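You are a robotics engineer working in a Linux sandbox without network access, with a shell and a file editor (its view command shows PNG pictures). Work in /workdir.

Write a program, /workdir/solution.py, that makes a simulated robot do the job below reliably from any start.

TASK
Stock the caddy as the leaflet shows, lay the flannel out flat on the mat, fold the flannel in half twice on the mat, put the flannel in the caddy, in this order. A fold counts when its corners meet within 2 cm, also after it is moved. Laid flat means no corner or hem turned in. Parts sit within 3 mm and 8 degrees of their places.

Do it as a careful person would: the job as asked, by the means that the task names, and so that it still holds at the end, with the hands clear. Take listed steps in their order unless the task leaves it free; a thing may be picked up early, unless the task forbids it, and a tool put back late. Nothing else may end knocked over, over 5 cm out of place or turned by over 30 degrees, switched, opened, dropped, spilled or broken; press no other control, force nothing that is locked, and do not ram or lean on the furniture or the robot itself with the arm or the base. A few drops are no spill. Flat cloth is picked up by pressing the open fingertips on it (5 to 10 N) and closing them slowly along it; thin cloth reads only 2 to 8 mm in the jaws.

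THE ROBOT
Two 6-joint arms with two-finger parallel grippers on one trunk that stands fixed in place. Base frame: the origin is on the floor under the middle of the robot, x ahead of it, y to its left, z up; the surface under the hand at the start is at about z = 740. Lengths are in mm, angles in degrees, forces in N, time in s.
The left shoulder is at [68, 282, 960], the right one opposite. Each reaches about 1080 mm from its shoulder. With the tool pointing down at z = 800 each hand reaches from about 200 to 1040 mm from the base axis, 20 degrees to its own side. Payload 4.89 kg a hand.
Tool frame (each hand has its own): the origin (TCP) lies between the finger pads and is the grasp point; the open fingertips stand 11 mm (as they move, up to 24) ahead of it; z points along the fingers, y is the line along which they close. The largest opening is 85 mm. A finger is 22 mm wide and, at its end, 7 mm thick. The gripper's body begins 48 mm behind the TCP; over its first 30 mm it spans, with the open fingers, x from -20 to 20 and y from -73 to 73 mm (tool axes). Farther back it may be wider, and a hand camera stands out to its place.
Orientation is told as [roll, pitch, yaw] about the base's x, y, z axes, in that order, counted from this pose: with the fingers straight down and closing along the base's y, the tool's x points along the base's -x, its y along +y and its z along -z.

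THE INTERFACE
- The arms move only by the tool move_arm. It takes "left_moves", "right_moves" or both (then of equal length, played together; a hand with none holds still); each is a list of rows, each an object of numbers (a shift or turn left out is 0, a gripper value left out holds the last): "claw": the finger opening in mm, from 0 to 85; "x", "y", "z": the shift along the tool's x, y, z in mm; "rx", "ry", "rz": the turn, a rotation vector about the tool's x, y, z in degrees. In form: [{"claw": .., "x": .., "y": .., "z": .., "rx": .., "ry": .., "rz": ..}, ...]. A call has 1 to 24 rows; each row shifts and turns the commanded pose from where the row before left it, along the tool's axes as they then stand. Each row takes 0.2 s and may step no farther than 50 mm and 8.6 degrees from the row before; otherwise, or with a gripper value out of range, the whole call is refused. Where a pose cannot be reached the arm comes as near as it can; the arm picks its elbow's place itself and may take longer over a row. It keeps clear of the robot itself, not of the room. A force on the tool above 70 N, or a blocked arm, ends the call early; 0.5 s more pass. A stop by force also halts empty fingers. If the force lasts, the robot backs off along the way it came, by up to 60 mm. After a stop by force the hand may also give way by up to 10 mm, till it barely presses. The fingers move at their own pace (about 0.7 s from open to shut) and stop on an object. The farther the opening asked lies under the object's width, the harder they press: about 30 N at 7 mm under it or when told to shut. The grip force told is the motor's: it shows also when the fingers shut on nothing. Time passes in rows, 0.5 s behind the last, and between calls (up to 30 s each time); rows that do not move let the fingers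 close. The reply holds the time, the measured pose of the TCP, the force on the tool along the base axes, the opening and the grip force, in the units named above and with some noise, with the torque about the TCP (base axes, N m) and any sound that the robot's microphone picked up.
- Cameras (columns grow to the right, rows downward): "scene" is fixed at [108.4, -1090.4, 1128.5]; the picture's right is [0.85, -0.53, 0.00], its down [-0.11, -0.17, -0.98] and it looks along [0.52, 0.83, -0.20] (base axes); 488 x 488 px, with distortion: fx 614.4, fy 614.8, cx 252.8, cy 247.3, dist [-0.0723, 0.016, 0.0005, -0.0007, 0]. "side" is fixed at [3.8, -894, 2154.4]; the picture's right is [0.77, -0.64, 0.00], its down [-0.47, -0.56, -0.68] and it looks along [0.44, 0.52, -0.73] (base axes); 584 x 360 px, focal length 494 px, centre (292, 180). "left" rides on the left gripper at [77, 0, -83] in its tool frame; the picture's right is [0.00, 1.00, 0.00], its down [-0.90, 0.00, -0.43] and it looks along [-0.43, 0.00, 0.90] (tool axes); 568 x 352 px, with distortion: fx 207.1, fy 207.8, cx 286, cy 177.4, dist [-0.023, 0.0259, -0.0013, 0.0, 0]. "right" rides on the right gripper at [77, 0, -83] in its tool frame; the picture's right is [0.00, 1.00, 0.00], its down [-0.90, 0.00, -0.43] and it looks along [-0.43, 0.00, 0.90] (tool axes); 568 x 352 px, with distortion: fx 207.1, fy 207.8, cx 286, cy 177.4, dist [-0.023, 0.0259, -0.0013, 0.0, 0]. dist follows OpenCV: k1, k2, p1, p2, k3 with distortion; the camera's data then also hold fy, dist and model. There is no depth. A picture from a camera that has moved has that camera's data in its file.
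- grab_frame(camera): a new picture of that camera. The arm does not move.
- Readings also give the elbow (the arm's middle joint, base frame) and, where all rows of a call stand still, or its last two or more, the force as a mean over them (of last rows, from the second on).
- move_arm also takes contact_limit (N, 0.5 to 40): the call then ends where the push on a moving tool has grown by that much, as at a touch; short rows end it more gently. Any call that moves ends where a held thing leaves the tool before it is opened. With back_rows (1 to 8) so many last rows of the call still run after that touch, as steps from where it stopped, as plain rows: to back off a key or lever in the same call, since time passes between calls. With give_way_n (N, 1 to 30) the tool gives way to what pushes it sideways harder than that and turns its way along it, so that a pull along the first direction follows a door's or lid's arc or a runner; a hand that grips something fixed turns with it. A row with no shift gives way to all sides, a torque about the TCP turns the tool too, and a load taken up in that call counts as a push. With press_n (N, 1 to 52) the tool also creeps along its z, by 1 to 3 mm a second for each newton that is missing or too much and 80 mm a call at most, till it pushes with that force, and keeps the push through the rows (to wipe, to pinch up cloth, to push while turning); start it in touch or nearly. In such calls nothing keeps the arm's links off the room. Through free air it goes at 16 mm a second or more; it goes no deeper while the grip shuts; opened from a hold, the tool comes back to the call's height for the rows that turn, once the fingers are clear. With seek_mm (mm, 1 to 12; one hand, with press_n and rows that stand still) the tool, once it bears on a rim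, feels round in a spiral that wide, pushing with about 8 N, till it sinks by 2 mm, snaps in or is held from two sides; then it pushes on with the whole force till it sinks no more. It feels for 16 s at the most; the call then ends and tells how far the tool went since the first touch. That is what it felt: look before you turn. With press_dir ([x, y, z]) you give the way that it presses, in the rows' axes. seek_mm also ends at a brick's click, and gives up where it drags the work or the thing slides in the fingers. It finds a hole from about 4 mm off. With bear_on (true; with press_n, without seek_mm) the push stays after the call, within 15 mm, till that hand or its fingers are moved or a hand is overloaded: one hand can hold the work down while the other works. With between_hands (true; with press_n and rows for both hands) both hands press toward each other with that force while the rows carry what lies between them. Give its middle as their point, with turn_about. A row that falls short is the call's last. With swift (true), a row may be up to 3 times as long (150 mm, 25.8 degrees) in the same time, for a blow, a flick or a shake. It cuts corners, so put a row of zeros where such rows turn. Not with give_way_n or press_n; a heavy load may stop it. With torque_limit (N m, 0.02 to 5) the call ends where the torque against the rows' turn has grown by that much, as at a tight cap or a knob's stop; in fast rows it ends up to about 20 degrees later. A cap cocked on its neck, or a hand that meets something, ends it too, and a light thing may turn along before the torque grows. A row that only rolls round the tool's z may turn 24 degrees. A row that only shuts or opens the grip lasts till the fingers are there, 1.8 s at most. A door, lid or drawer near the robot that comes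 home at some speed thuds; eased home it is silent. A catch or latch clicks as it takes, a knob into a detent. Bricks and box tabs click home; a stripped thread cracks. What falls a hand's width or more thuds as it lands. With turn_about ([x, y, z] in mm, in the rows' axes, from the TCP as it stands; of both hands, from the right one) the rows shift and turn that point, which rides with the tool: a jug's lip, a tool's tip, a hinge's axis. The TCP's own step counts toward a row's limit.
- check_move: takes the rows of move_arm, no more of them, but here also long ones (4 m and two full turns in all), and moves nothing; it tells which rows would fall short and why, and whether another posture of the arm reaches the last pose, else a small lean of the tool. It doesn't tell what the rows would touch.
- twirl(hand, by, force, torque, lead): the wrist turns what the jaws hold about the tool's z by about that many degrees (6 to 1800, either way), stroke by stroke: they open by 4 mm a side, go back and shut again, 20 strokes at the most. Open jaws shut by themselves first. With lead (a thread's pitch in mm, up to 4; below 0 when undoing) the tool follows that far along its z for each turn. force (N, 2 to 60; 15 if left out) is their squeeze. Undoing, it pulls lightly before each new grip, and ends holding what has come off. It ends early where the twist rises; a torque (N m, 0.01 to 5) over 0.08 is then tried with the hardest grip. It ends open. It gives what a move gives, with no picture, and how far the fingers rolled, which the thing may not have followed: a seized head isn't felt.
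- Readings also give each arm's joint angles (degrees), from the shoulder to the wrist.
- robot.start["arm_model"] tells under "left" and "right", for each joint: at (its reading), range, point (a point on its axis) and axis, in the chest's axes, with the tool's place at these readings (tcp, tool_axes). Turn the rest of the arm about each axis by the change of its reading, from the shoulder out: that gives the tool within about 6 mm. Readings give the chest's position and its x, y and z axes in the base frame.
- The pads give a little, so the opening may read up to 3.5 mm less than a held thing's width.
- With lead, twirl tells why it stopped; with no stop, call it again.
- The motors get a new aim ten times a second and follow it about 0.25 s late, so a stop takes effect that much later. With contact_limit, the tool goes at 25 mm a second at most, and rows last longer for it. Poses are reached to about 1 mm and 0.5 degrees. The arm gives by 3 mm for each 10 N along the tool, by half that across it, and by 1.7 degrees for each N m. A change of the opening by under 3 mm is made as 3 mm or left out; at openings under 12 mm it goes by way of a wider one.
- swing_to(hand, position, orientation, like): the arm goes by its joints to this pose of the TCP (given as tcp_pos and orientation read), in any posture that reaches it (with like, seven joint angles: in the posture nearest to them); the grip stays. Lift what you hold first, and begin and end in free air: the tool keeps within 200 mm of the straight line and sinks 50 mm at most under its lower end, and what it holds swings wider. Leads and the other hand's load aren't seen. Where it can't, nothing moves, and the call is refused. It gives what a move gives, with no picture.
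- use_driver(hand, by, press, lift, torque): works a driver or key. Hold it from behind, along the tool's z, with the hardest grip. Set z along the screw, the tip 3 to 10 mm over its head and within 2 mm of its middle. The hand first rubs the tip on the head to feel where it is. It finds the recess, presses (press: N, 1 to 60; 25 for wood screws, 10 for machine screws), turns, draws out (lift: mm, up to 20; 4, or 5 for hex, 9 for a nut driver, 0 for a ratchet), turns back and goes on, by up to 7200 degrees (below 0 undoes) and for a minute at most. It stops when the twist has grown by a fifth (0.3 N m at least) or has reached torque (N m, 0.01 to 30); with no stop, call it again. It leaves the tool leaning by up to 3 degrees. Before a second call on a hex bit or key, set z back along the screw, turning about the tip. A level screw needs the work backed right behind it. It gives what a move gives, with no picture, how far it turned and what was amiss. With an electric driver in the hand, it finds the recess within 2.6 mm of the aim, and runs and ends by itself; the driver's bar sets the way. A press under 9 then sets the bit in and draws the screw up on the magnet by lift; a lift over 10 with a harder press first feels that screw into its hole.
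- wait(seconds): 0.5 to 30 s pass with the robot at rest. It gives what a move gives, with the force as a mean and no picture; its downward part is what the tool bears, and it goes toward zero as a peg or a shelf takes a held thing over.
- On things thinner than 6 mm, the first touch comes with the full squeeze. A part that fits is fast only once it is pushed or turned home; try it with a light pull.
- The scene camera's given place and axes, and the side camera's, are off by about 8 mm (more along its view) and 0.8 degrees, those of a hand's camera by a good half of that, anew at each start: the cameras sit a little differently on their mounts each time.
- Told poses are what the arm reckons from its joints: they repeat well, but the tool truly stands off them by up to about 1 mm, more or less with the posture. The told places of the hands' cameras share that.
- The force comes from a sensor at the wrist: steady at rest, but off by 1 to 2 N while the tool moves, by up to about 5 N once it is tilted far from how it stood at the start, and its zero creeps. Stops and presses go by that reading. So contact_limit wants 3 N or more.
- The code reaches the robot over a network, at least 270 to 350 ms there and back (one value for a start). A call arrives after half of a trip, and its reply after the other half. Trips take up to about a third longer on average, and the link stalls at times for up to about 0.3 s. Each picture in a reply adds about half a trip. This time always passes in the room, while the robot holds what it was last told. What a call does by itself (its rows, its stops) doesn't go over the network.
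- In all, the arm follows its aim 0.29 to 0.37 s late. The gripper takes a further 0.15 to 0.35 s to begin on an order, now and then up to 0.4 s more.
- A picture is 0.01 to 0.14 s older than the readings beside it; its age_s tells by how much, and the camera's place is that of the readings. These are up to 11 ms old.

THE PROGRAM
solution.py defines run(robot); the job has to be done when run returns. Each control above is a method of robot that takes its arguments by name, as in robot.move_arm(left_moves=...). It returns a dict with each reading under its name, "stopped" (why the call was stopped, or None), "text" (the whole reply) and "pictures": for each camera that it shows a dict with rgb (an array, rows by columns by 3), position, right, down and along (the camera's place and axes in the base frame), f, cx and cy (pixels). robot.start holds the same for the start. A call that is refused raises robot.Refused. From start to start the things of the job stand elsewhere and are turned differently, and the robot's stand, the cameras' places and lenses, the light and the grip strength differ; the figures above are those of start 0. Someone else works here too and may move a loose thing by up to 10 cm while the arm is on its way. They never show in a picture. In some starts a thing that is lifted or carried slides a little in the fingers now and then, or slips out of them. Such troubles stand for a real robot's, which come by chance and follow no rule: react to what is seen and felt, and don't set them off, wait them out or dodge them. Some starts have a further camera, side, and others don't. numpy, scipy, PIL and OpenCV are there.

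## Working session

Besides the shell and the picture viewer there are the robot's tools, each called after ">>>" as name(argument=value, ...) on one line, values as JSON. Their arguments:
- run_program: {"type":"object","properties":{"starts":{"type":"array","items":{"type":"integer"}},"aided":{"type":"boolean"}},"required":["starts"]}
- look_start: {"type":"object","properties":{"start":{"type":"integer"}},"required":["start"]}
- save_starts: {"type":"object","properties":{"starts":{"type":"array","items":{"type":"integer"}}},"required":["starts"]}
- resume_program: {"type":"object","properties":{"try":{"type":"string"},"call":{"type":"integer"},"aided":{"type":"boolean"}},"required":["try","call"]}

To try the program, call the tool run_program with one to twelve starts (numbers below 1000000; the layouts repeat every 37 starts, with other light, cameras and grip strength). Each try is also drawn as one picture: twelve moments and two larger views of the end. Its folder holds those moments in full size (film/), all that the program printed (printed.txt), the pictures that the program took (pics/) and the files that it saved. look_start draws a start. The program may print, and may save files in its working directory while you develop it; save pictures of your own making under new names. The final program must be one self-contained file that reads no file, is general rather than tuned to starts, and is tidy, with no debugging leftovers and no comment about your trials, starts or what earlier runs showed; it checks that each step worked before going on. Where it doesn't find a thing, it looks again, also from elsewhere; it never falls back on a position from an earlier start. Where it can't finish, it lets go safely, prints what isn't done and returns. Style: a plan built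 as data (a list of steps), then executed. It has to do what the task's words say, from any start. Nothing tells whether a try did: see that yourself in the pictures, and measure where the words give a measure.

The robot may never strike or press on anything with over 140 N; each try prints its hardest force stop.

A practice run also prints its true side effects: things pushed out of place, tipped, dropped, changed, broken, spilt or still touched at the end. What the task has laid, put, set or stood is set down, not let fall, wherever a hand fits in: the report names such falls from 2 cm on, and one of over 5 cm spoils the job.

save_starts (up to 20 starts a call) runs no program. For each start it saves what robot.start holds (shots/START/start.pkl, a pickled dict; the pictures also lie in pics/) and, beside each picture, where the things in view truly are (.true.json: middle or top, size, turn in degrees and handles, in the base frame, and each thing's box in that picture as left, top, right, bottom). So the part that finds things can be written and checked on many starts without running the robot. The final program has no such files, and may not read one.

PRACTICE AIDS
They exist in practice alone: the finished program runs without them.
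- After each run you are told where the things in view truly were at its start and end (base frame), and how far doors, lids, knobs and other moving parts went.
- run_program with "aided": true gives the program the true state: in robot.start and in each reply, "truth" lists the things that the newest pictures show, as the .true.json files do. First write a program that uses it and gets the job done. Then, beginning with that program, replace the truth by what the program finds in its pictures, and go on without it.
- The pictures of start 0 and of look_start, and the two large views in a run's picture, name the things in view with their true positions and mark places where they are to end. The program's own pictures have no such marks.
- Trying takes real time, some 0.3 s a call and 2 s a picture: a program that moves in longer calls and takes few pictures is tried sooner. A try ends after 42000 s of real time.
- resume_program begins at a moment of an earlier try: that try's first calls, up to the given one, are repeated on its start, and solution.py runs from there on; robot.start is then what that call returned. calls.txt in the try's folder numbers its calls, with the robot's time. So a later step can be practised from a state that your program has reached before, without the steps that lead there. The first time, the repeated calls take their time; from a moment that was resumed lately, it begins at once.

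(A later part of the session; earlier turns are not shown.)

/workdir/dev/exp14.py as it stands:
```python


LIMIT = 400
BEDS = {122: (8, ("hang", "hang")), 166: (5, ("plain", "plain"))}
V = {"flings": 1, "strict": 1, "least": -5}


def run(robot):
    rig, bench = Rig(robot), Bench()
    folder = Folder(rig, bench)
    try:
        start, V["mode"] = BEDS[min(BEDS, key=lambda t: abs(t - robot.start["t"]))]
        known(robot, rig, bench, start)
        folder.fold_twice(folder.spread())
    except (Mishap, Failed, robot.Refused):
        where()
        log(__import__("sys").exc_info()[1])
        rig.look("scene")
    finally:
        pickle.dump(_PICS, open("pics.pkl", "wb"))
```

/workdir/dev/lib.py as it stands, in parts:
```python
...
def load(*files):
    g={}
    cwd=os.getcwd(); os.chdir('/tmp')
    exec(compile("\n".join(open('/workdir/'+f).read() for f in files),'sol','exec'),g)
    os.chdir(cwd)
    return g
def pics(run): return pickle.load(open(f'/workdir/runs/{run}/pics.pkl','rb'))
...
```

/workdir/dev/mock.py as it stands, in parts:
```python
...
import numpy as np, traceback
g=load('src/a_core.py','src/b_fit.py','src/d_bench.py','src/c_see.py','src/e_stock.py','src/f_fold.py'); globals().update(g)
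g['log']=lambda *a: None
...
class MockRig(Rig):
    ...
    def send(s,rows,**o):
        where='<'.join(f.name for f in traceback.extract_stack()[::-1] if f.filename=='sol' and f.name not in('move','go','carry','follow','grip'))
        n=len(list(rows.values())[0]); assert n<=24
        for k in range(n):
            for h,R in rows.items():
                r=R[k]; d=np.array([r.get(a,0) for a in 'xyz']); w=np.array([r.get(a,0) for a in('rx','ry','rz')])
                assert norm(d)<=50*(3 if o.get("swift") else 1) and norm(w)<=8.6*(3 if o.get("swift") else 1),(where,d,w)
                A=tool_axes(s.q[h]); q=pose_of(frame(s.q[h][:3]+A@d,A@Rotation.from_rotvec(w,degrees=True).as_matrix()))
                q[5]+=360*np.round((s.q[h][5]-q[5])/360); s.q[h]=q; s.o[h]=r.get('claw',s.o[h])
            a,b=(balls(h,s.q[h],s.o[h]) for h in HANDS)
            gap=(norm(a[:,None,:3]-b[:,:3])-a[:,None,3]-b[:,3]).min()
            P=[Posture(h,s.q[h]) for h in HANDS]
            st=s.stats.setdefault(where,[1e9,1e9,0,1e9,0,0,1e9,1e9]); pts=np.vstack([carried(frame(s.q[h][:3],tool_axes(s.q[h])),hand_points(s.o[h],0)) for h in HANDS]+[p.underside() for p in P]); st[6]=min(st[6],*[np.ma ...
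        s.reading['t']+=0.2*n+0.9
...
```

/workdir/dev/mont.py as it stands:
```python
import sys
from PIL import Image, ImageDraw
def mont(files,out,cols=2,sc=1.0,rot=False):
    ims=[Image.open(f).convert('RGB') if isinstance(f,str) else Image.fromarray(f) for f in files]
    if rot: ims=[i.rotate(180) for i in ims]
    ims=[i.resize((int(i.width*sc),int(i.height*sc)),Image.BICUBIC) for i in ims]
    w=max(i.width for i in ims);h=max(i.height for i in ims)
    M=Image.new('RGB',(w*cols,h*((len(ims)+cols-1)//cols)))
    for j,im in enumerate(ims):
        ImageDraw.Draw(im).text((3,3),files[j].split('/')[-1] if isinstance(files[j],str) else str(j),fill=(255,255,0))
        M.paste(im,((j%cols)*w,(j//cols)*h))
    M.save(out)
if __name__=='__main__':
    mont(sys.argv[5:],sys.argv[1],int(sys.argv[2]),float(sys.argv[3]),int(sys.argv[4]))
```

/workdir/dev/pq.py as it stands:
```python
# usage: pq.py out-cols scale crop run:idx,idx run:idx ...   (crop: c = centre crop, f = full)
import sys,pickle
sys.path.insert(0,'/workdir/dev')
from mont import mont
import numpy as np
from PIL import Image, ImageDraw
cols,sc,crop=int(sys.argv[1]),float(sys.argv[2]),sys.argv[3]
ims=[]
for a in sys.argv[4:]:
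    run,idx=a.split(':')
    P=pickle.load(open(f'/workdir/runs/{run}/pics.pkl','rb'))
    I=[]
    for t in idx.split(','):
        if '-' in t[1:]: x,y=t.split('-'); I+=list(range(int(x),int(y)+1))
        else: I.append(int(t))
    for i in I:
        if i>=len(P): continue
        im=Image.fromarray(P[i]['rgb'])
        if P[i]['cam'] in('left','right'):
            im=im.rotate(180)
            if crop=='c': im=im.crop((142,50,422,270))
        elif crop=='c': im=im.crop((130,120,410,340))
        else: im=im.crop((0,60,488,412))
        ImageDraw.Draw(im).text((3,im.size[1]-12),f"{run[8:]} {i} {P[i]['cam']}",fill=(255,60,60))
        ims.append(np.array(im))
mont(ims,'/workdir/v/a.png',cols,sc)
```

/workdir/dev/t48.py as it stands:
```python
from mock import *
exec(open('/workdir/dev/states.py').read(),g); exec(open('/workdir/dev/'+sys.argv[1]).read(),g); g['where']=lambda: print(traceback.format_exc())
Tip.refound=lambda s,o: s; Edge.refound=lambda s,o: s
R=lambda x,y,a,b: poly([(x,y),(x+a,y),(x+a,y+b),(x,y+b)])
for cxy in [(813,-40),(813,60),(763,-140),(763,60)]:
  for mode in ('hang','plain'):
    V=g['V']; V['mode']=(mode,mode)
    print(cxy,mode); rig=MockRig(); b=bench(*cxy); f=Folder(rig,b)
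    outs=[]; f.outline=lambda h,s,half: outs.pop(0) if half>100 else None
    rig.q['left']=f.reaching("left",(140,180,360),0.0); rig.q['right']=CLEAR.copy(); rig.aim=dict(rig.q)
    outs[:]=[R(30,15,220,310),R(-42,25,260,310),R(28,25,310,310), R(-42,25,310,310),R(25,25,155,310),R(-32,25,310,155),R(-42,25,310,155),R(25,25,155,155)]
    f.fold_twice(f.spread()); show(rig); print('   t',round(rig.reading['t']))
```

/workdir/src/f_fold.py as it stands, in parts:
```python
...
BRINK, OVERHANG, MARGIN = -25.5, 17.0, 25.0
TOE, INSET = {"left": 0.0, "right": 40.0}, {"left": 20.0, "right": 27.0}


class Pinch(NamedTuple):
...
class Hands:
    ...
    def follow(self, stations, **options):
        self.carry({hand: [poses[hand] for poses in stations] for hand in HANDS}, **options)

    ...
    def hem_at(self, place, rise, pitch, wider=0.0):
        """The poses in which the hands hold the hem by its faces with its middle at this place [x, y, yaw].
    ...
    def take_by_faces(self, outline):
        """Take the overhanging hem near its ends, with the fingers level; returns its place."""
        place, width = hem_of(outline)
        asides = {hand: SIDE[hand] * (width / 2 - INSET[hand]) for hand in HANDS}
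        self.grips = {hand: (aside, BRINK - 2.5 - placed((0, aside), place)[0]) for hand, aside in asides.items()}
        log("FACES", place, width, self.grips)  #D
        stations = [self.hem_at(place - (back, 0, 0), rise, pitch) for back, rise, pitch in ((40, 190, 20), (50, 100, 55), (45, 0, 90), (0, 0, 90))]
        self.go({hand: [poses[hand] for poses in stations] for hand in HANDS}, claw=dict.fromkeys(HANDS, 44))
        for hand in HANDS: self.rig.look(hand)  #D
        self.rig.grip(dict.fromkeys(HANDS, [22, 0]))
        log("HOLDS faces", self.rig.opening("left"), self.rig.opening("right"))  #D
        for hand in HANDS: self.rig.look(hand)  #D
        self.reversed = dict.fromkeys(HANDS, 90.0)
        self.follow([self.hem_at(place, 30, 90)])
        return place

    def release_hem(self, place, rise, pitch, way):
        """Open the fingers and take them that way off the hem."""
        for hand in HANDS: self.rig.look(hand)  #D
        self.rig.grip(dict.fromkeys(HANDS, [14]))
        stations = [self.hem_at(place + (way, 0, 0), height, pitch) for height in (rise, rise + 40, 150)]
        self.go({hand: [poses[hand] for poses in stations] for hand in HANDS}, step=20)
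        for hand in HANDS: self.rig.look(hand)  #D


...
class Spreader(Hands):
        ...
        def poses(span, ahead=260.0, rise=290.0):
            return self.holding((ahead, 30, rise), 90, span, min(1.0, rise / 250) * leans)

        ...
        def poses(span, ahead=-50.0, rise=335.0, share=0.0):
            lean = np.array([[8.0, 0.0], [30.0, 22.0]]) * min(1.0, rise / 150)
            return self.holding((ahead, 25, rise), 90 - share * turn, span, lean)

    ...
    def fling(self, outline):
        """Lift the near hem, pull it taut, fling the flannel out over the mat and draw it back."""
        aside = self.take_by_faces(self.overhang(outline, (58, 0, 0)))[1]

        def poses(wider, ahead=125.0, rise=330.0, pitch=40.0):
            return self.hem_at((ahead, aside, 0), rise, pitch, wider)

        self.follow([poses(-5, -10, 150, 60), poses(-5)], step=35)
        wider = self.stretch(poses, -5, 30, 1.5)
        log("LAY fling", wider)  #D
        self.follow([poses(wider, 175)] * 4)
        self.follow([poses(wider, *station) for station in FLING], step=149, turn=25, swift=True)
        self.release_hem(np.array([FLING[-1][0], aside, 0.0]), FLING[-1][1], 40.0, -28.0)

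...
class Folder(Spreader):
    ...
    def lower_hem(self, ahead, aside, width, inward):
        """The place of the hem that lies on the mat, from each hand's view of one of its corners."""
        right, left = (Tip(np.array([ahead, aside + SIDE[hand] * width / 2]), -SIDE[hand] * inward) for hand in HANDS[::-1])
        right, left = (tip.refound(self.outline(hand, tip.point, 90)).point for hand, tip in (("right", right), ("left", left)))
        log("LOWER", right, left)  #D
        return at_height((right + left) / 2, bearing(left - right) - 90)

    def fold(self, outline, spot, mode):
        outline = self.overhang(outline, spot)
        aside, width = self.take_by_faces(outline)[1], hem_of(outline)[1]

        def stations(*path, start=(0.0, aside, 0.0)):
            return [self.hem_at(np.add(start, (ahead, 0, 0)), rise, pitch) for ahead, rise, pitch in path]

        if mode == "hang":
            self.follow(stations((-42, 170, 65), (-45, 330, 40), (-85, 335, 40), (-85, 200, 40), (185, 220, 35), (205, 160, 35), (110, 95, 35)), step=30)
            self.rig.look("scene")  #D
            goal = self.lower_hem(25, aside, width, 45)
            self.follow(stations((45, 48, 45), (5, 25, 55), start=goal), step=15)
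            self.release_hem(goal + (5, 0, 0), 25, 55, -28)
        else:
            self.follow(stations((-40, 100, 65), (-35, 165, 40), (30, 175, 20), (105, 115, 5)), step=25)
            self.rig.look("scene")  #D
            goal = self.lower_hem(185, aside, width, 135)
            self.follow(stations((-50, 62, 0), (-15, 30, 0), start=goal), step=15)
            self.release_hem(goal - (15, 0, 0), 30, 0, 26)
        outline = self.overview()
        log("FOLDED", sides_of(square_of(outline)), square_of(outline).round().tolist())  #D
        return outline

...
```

```bash
cd /workdir; python - <<'EOF'
s=open('src/f_fold.py').read()
s=s.replace("stations = [self.hem_at(place - (back, 0, 0), rise, pitch) for back, rise, pitch in ((40, 190, 20), (50, 100, 55), (45, 0, 90), (0, 0, 90))]",
"stations = [self.hem_at(place + (ahead, 0, 0), rise, pitch) for ahead, rise, pitch in APPROACH]")
s=s.replace('''"right": 27.0}
''','''"right": 27.0}
APPROACH = ((110, 190, 30), (110, 130, 60), (60, 105, 90), (-28, 90, 90), (-28, 0, 90), (0, 0, 90))
''')
s=s.replace("self.follow([poses(-5, -10, 150, 60), poses(-5)], step=35)","self.follow([poses(-5, 0, 110, 85), poses(-5, 50, 230, 60), poses(-5)], step=35)")
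s=s.replace("stations((-42, 170, 65), (-45, 330, 40), (-85, 335, 40), (-85, 200, 40), (185, 220, 35)","stations((0, 110, 85), (40, 230, 60), (10, 330, 35), (-80, 335, 30), (-80, 200, 28), (185, 220, 35)")
s=s.replace("stations((-40, 100, 65), (-35, 165, 40), (30, 175, 20), (105, 115, 5))","stations((0, 100, 85), (30, 190, 60), (20, 215, 35), (50, 185, 20), (105, 115, 5))")
s=s.replace('self.lower_hem(185, aside, width, 135)','self.lower_hem(175, aside, width, 135)')
s=s.replace("for height in (rise, rise + 40, 150)]","for height in (rise, rise + 40)] + [self.hem_at(place + (50 * (way < 0), 0, 0), 150, max(pitch - 20, 15))]")
open('src/f_fold.py','w').write(s)
EOF
cd dev; python t48.py exp14.py
```

```text
(813, -40) hang
   take_by_faces<fling<spread gap 201 spare 121 roll 113 reg 0.86 lean 90 rows 40 caddy 33 low -162
   fling<spread gap 196 spare 81 roll 113 reg 0.90 lean 88 rows 27 caddy 15 low -99
   take_by_faces<fold<fold_twice gap 47 spare 121 roll 113 reg 0.86 lean 90 rows 80 caddy 33 low -162
   fold<fold_twice gap 47 spare 107 roll 119 reg 0.89 lean 89 rows 94 caddy 19 low -107
   release_hem<fold<fold_twice gap 47 spare 108 roll 112 reg 0.92 lean 63 rows 22 caddy 25 low -12
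   t 147
(813, -40) plain
   take_by_faces<fling<spread gap 201 spare 121 roll 113 reg 0.86 lean 90 rows 40 caddy 33 low -162
   fling<spread gap 196 spare 81 roll 113 reg 0.90 lean 88 rows 27 caddy 15 low -99
   take_by_faces<fold<fold_twice gap 47 spare 121 roll 113 reg 0.86 lean 90 rows 80 caddy 33 low -162
   fold<fold_twice gap 47 spare 74 roll 116 reg 0.80 lean 89 rows 58 caddy 36 low -110
   t 138
(813, 60) hang
   take_by_faces<fling<spread gap 201 spare 136 roll 119 reg 0.65 lean 90 rows 40 caddy 33 low -162
   fling<spread gap 196 spare 25 roll 118 reg 0.73 lean 88 rows 27 caddy 15 low -99
   take_by_faces<fold<fold_twice gap 47 spare 125 roll 119 reg 0.65 lean 90 rows 80 caddy 33 low -162
   fold<fold_twice gap 47 spare 47 roll 125 reg 0.73 lean 89 rows 94 caddy 13 low -107
   release_hem<fold<fold_twice gap 47 spare 114 roll 117 reg 0.88 lean 63 rows 22 caddy 25 low -13
   t 147
(813, 60) plain
   take_by_faces<fling<spread gap 201 spare 136 roll 119 reg 0.65 lean 90 rows 40 caddy 33 low -162
   fling<spread gap 196 spare 25 roll 118 reg 0.73 lean 88 rows 27 caddy 15 low -99
   take_by_faces<fold<fold_twice gap 47 spare 125 roll 119 reg 0.65 lean 90 rows 80 caddy 33 low -162
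   fold<fold_twice gap 47 spare 18 roll 123 reg 0.73 lean 89 rows 58 caddy 36 low -110
   release_hem<fold<fold_twice gap 47 spare -2 roll 122 reg 0.81 lean 42 rows 20 caddy 28 low 16
   t 138
(763, -140) hang
   take_by_faces<fling<spread gap 191 spare 98 roll 108 reg 0.87 lean 90 rows 40 caddy 33 low -162
   fling<spread gap 196 spare 84 roll 108 reg 0.86 lean 88 rows 27 caddy 15 low -99
   take_by_faces<fold<fold_twice gap 46 spare 98 roll 108 reg 0.87 lean 90 rows 80 caddy 33 low -162
   fold<fold_twice gap 47 spare 77 roll 113 reg 0.86 lean 89 rows 94 caddy 19 low -107
   release_hem<fold<fold_twice gap 47 spare 74 roll 107 reg 0.88 lean 63 rows 22 caddy 25 low -12
   t 147
(763, -140) plain
   take_by_faces<fling<spread gap 191 spare 98 roll 108 reg 0.87 lean 90 rows 40 caddy 33 low -162
   fling<spread gap 196 spare 84 roll 108 reg 0.86 lean 88 rows 27 caddy 15 low -99
   take_by_faces<fold<fold_twice gap 46 spare 98 roll 108 reg 0.87 lean 90 rows 80 caddy 33 low -162
   fold<fold_twice gap 47 spare 76 roll 109 reg 0.78 lean 89 rows 58 caddy 36 low -110
   t 138
(763, 60) hang
   take_by_faces<fling<spread gap 175 spare 99 roll 121 reg 0.50 lean 90 rows 40 caddy 30 low -162
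   fling<spread gap 196 spare 64 roll 122 reg 0.63 lean 88 rows 27 caddy 15 low -99
   take_by_faces<fold<fold_twice gap 47 spare 86 roll 121 reg 0.50 lean 90 rows 80 caddy 30 low -162
   fold<fold_twice gap 47 spare 65 roll 127 reg 0.62 lean 89 rows 94 caddy 13 low -107
   release_hem<fold<fold_twice gap 47 spare 63 roll 118 reg 0.85 lean 63 rows 22 caddy 25 low -13
   t 147
(763, 60) plain
   take_by_faces<fling<spread gap 175 spare 99 roll 121 reg 0.50 lean 90 rows 40 caddy 30 low -162
   fling<spread gap 196 spare 64 roll 122 reg 0.63 lean 88 rows 27 caddy 15 low -99
   take_by_faces<fold<fold_twice gap 47 spare 86 roll 121 reg 0.50 lean 90 rows 80 caddy 30 low -162
   fold<fold_twice gap 47 spare 59 roll 125 reg 0.62 lean 89 rows 58 caddy 36 low -110
   t 138
```

```bash
cd /workdir; sed -i 's/st\[7\]=min(st\[7\],pts\[:,2\].min()-742)/st[7]=min(st[7],np.maximum(pts[:,2]-742,BLOCKS[0].place[0]+32+20-188-25.5-pts[:,0]).min())/' dev/mock.py; cd dev; python t48.py exp14.py -v | sed -n 1,14p; cd ..; dev/build.sh src/a_core.py src/b_fit.py src/d_bench.py src/c_see.py src/e_stock.py src/f_fold.py dev/states.py dev/exp14.py
```

```text
(813, -40) hang
   overview<spread gap 201 spare 83 roll 115 reg 0.87 lean 43 rows 20 caddy 103 low 132
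   wipe<slide<overhang<fling<spread gap 290 spare 111 roll 3 reg 1.00 lean 0 rows 23 caddy 124 low 7
   overview<overhang<fling<spread gap 284 spare 254 roll 3 reg 1.00 lean 0 rows 4 caddy 134 low 87
   take_by_faces<fling<spread gap 201 spare 121 roll 113 reg 0.86 lean 90 rows 40 caddy 33 low 2
   fling<spread gap 196 spare 81 roll 113 reg 0.90 lean 88 rows 27 caddy 15 low 6
   stretch<fling<spread gap 196 spare 153 roll 109 reg 0.92 lean 54 rows 15 caddy 245 low 315
   release_hem<fling<spread gap 201 spare 130 roll 115 reg 0.87 lean 54 rows 12 caddy 15 low 1
   wipe<slide<overhang<fold<fold_twice gap 185 spare 111 roll 77 reg 1.00 lean 0 rows 45 caddy 40 low 6
   overview<overhang<fold<fold_twice gap 188 spare 197 roll 77 reg 1.00 lean 0 rows 17 caddy 58 low 87
   take_by_faces<fold<fold_twice gap 47 spare 121 roll 113 reg 0.86 lean 90 rows 80 caddy 33 low 2
   fold<fold_twice gap 47 spare 107 roll 119 reg 0.89 lean 89 rows 94 caddy 19 low 3
   release_hem<fold<fold_twice gap 47 spare 108 roll 112 reg 0.92 lean 63 rows 22 caddy 25 low 5
   overview<fold<fold_twice gap 47 spare 83 roll 112 reg 0.92 lean 51 rows 36 caddy 101 low 121
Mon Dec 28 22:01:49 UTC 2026
```

>>> resume_program(try="038_start8", call=48, aided=true)

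```text
start 8: the program ran to its end; ended at 161 s after 23 calls; force stops 0; side effects: none; picture: runs/039_start8/film.png
truly, at the start (base frame, mm): red compound stick middle [827.0, -92.0, 771.0], turned -80.0 degrees; green compound stick middle [737.0, -181.0, 771.0], turned -111.0 degrees; white compound stick middle [885.0, -123.0, 771.0], turned 94.0 degrees; felt drum middle [794.0, -160.0, 754.0], turned 139.0 degrees; felt drum middle [881.0, -254.0, 754.0], turned 50.0 degrees; polish pot middle [786.0, -233.0, 764.0], turned -90.0 degrees; flannel middle [879.0, 391.0, 764.0], its own corners [[884.0, 495.0, 754.0], [864.0, 398.0, 743.0], [881.0, 261.0, 743.0], [936.0, 411.0, 743.0]], 18% lying open; mat top [833.0, 405.0, 742.0], turned -90.0 degrees; caddy top [781.0, 60.0, 746.0], turned -90.0 degrees; polishing caddy middle [813.0, 60.0, 764.0], turned -90.0 degrees
truly, at the end (base frame, mm): red compound stick middle [827.0, -92.0, 771.0], turned -80.0 degrees; green compound stick middle [737.0, -181.0, 771.0], turned -111.0 degrees; white compound stick middle [885.0, -123.0, 771.0], turned 94.0 degrees; felt drum middle [794.0, -160.0, 754.0], turned 139.0 degrees; felt drum middle [881.0, -254.0, 754.0], turned 50.0 degrees; polish pot middle [786.0, -233.0, 764.0], turned -90.0 degrees; flannel middle [723.0, 380.0, 748.0], its own corners [[753.0, 220.0, 752.0], [775.0, 512.0, 747.0], [597.0, 525.0, 721.0], [601.0, 256.0, 733.0]], 58% lying open; mat top [833.0, 405.0, 742.0], turned -90.0 degrees; caddy top [781.0, 60.0, 746.0], turned -90.0 degrees; polishing caddy middle [813.0, 60.0, 764.0], turned -90.0 degrees
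```

```bash
cd /workdir; cut -c1-200 runs/039_start8/log.txt | grep -v "^   t.*press\|^xx" | cut -c1-170 | head -60; cd dev; python pq.py 4 0.75 f 039_start8:0-11
```

```text
calibration 1 [0, 0, 0, 0, 0, 0, 0, 0, 0, 0, 0, 0, 832.27, 404.19, 0.08]
   t 123.9 w 2 n 2   L [ 784.1  385.5 1101.5   -0.1   -0.1    0. ] F[ 0.2  0.  -0.4] o84.9 g0.1 R [ 600.6 -120.   950.2   -0.2   -0.1   19.9] F[-0.3 -0.1  0. ] o30.4 g0.1
OVERVIEW
   pic 0 left [[873, 229, 762], [868, 521, 753], [677, 548, 749], [682, 239, 743]] 770.0 0.69
HEM 306.58 0.73 3.5
SLIDE [ 33.8 188.1   0.7] [-42.5 178.3   0. ]
   t 127.3 w 5 n 9   L [735.5 395.7 759.6  -0.1   0.2   1. ] F[-0.2 -0.4  0.1] o84.9 g0.1
   ASTRAY left [ 2.3  0.8 -4.8  0.1  0.   0.2] ["left joints allow a turn about the tool's z of: [160.0, -180.0]"]
   pic 1 left [[795, 228, 752], [790, 519, 747], [607, 539, 744], [633, 225, 741]] 769.0 0.68
   t 132.7 w 11 n 1   L [659.5 384.3 791.6   0.1   0.1   0.3] F[ 0.   0.1 -0.1] o84.9 g0.0
   t 134.5 w 3 n 4   L [677.  383.3 928.9  -0.3   0.1  -0.2] F[-0.3 -0.2 -0.4] o84.9 g0.1
OVERVIEW
   pic 2 left [[795, 228, 752], [790, 519, 747], [607, 539, 744], [633, 225, 741]] 769.0 0.68
SLIDE [-27.  177.3   4.3] [-42.5 179.6   0. ]
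   t 137.0 w 5 n 5   L [674.9 387.7 759.1   0.3   0.    4.3] F[ 0.2 -0.2  0.4] o84.9 g0.2
   ASTRAY left [ 2.   0.8 -4.8  0.2  0.1  0.3] ["left joints allow a turn about the tool's z of: [160.0, -180.0]"]
   pic 3 left [[779, 225, 751], [783, 517, 747], [599, 538, 739], [620, 225, 741]] 768.0 0.67
   t 141.2 w 12 n 1   L [660.1 386.  791.6  -0.1  -0.    0.4] F[ 0.2 -0.2 -0.3] o84.9 g0.0
   t 142.9 w 4 n 4   L [677.4 385.4 929.1   0.2   0.1  -0.1] F[-0.1  0.1 -0.5] o84.9 g0.0
OVERVIEW
   pic 4 left [[777, 225, 751], [783, 518, 747], [599, 538, 738], [619, 225, 741]] 768.0 0.67
SLIDE [-37.7 176.6   2.6] [-42.5 176.9   0. ]
   t 145.6 w 6 n 5   L [663.5 385.2 759.5  -0.2  -0.3   2.6] F[ 0.5 -0.1  0.1] o84.9 g0.0
   pic 5 left [[775, 225, 751], [783, 518, 747], [599, 538, 739], [618, 225, 741]] 767.0 0.67
   t 149.4 w 10 n 1   L [658.  383.1 792.3  -0.1  -0.    0.1] F[ 0.4 -0.1 -0.3] o84.9 g0.0
   t 151.2 w 12 n 4   L [678.2 382.2 929.3  -0.1  -0.    0.1] F[ 0.1  0.1 -0.4] o84.9 g0.0
OVERVIEW
   pic 6 left [[753, 220, 752], [775, 512, 747], [597, 525, 721], [601, 256, 733]] 781.0 0.58
FACES [-43.  182.   -0.6] 255.12 {'left': (np.float64(107.55851444674194), np.float64(13.966196567511979)), 'right': (np.float64(-100.55851444674194), np.float64(15.97947
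   t 156.6 w 7 n 19   L [705.6 490.6 939.7  28.2  -0.5 -85.9] F[-0.6 -0.7 -1.5] o43.9 g0.0 R [699.6 252.3 940.5  23.8  39.1 -74.3] F[-0.5 -0.9 -1.8] o44.4 g0.1
   t 160.2 w 6 n 18   L [657.7 496.5 849.9  86.7  -0.7 -90.6] F[-0.2 -1.7 -2.7] o43.9 g0.1 R [650.  271.2 846.2  69.2  57.1 -50.4] F[-1.1 -0.4 -2.3] o44.4 g0.0
   ASTRAY left [ 65.7   1.  107.9  -3.3  -0.   -0.1] ['left hand out of reach, approached as far as the arm can: row 13 (row 13: joint 4 at its end (1 is at the shoulder)
   ASTRAY right [ 59.2  -0.7 104.2  -0.2  -0.2   0.1] ['left hand out of reach, approached as far as the arm can: row 13 (row 13: joint 4 at its end (1 is at the shoulder
SHORT fell short
MISHAP spread:1576 < fling:1543 < take_by_faces:1435 < go:1291
MISHAP run:1668 < spread:1576 < fling:1543 < take_by_faces:1435 < go:1291

   pic 7 scene [[753, 220, 752], [775, 512, 747], [597, 525, 721], [601, 256, 733]] 781.0 0.58
```

View /workdir/v/a.png

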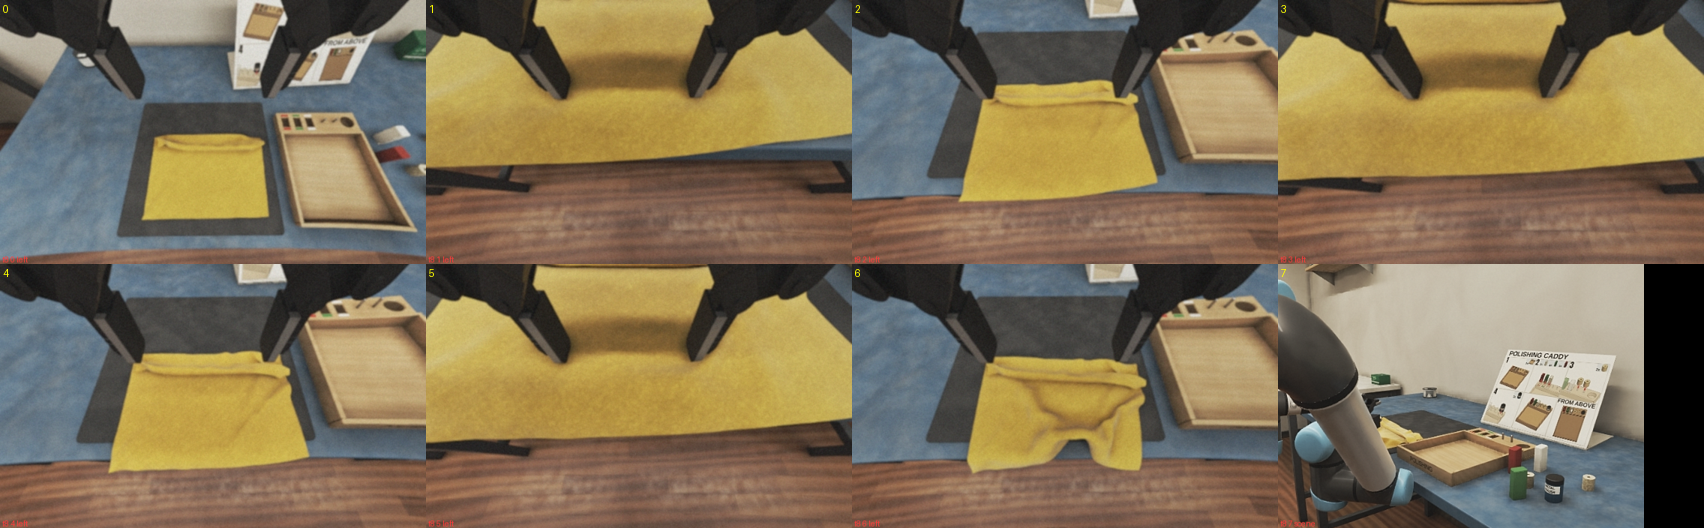

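```bash
cd /workdir; grep "press" runs/039_start8/log.txt | cut -c1-200; grep -h "'press_n': 3.0" runs/038_start*/log.txt | cut -c1-140 | head -14; python - <<'EOF'
import pickle
P=pickle.load(open('/workdir/runs/039_start8/pics.pkl','rb'))
for i in (1,3,5,7): r=P[i]['reading']; print({k:v for k,v in r.items() if k.startswith('left') and k[5:] in('joint angles','ft_force','wrist_torque','tcp_pos','opening','grasp_force')})
EOF
cd dev; python pq.py 3 1.0 f 039_start8:1,3,5,2,4,6
```

```text
   t 130.9 w 26 n 13 {'press_n': 6.0}  L [662.1 385.  754.6   0.1   0.    0.3] F[4.9 0.1 5.4] o85.1 g2.2
   t 139.4 w 20 n 7 {'press_n': 6.0}  L [661.8 386.3 754.6   0.2   0.1   0.4] F[4.3 1.  5.3] o85.1 g1.9
   t 147.8 w 16 n 6 {'press_n': 6.0}  L [660.1 383.7 754.6   0.1   0.1   0.2] F[2.7 2.1 4.4] o85.1 g2.0
   t 128.0 w 34 n 11 {'press_n': 3.0}  L [797.8 284.2 767.2  -0.1  -0.    0.2] F[-0.9  0.6  1.7] o0.0 g24.0
   t 207.4 w 28 n 11 {'press_n': 3.0}  L [840.5 302.2 767.1  -0.1  -0.2   0. ] F[-2.   2.5  2.7] o0.0 g23.8
   t 468.7 w 25 n 8 {'press_n': 3.0}  L [809.8 246.2 755.   -0.3   0.2 -88.4] F[0.2 3.2 2.2] o85.2 g1.5
   t 83.3 w 35 n 11 {'press_n': 3.0}  L [866.7 240.2 767.1  -0.1   0.1  -0.3] F[-3.2  2.9  4.7] o0.0 g18.4
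   t 281.3 w 25 n 11 {'press_n': 3.0}  L [871.8 275.2 767.3  -0.3  -0.    0.1] F[-2.2  1.8  2.2] o0.0 g17.6
   t 167.2 w 34 n 11 {'press_n': 3.0}  L [811.5 392.6 768.1  -0.2   0.2   0.2] F[-1.8  2.   3.6] o0.0 g18.1
   t 327.9 w 15 n 7 {'press_n': 3.0}  L [757.3 350.3 755.5  -0.    0.1 -87.5] F[-0.4  1.5  1.7] o85.1 g0.3
   t 413.8 w 55 n 11 {'press_n': 3.0}  L [827.6 337.6 766.    0.1   0.1   0. ] F[-0.9  0.9  2.2] o0.0 g28.3
   t 118.2 w 30 n 11 {'press_n': 3.0}  L [797.6 240.  768.   -0.2  -0.1   0.1] F[-0.7  0.6  3. ] o0.0 g21.3
   t 383.4 w 11 n 8 {'press_n': 3.0}  L [761.7 188.7 755.4  -0.2  -0.2 -88.6] F[-0.2  0.   0.7] o85.3 g0.5
   t 282.9 w 28 n 11 {'press_n': 3.0}  L [845.5 338.6 767.9   0.   -0.1   0.2] F[-1.7  1.1  3. ] o0.0 g16.3
   t 115.8 w 40 n 11 {'press_n': 3.0}  L [808.  200.6 767.3  -0.5  -0.    0.1] F[-1.9  1.9  2.7] o0.0 g31.4
   t 352.6 w 16 n 7 {'press_n': 3.0}  L [753.8 140.8 754.9   0.1  -0.2 -85.4] F[-0.6  1.8  3.4] o85.2 g0.3
   t 112.9 w 44 n 11 {'press_n': 3.0}  L [804.4 289.6 767.5   0.2   0.1  -0.3] F[0.8 2.4 3.1] o0.0 g16.4
{'left_tcp_pos': [662.1, 385.0, 754.6], 'left_ft_force': [4.9, 0.1, 5.4], 'left_wrist_torque': [0.05, 0.03, -0.04], 'left_opening': 85.1, 'left_grasp_force': 2.2, 'left_joint angles': [-9.5, 35.5, 0.0, 106.6, 142.2, 90.0, -9.2]}
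{'left_tcp_pos': [661.8, 386.3, 754.6], 'left_ft_force': [4.3, 1.0, 5.3], 'left_wrist_torque': [0.05, 0.03, 0.01], 'left_opening': 85.1, 'left_grasp_force': 1.9, 'left_joint angles': [-9.6, 35.5, 0.0, 106.7, 142.4, 90.1, -9.2]}
{'left_tcp_pos': [660.1, 383.7, 754.6], 'left_ft_force': [2.7, 2.1, 4.4], 'left_wrist_torque': [0.0, -0.02, 0.01], 'left_opening': 85.1, 'left_grasp_force': 2.0, 'left_joint angles': [-9.4, 35.4, 0.0, 106.9, 142.3, 90.1, -9.2]}
{'left_tcp_pos': [657.7, 496.5, 849.9], 'left_ft_force': [-0.2, -1.7, -2.7], 'left_wrist_torque': [-0.04, -0.47, 0.26], 'left_opening': 43.9, 'left_grasp_force': 0.1, 'left_joint angles': [-34.0, 63.0, 0.0, 123.8, 272.9, 55.6, -92.4]}
```

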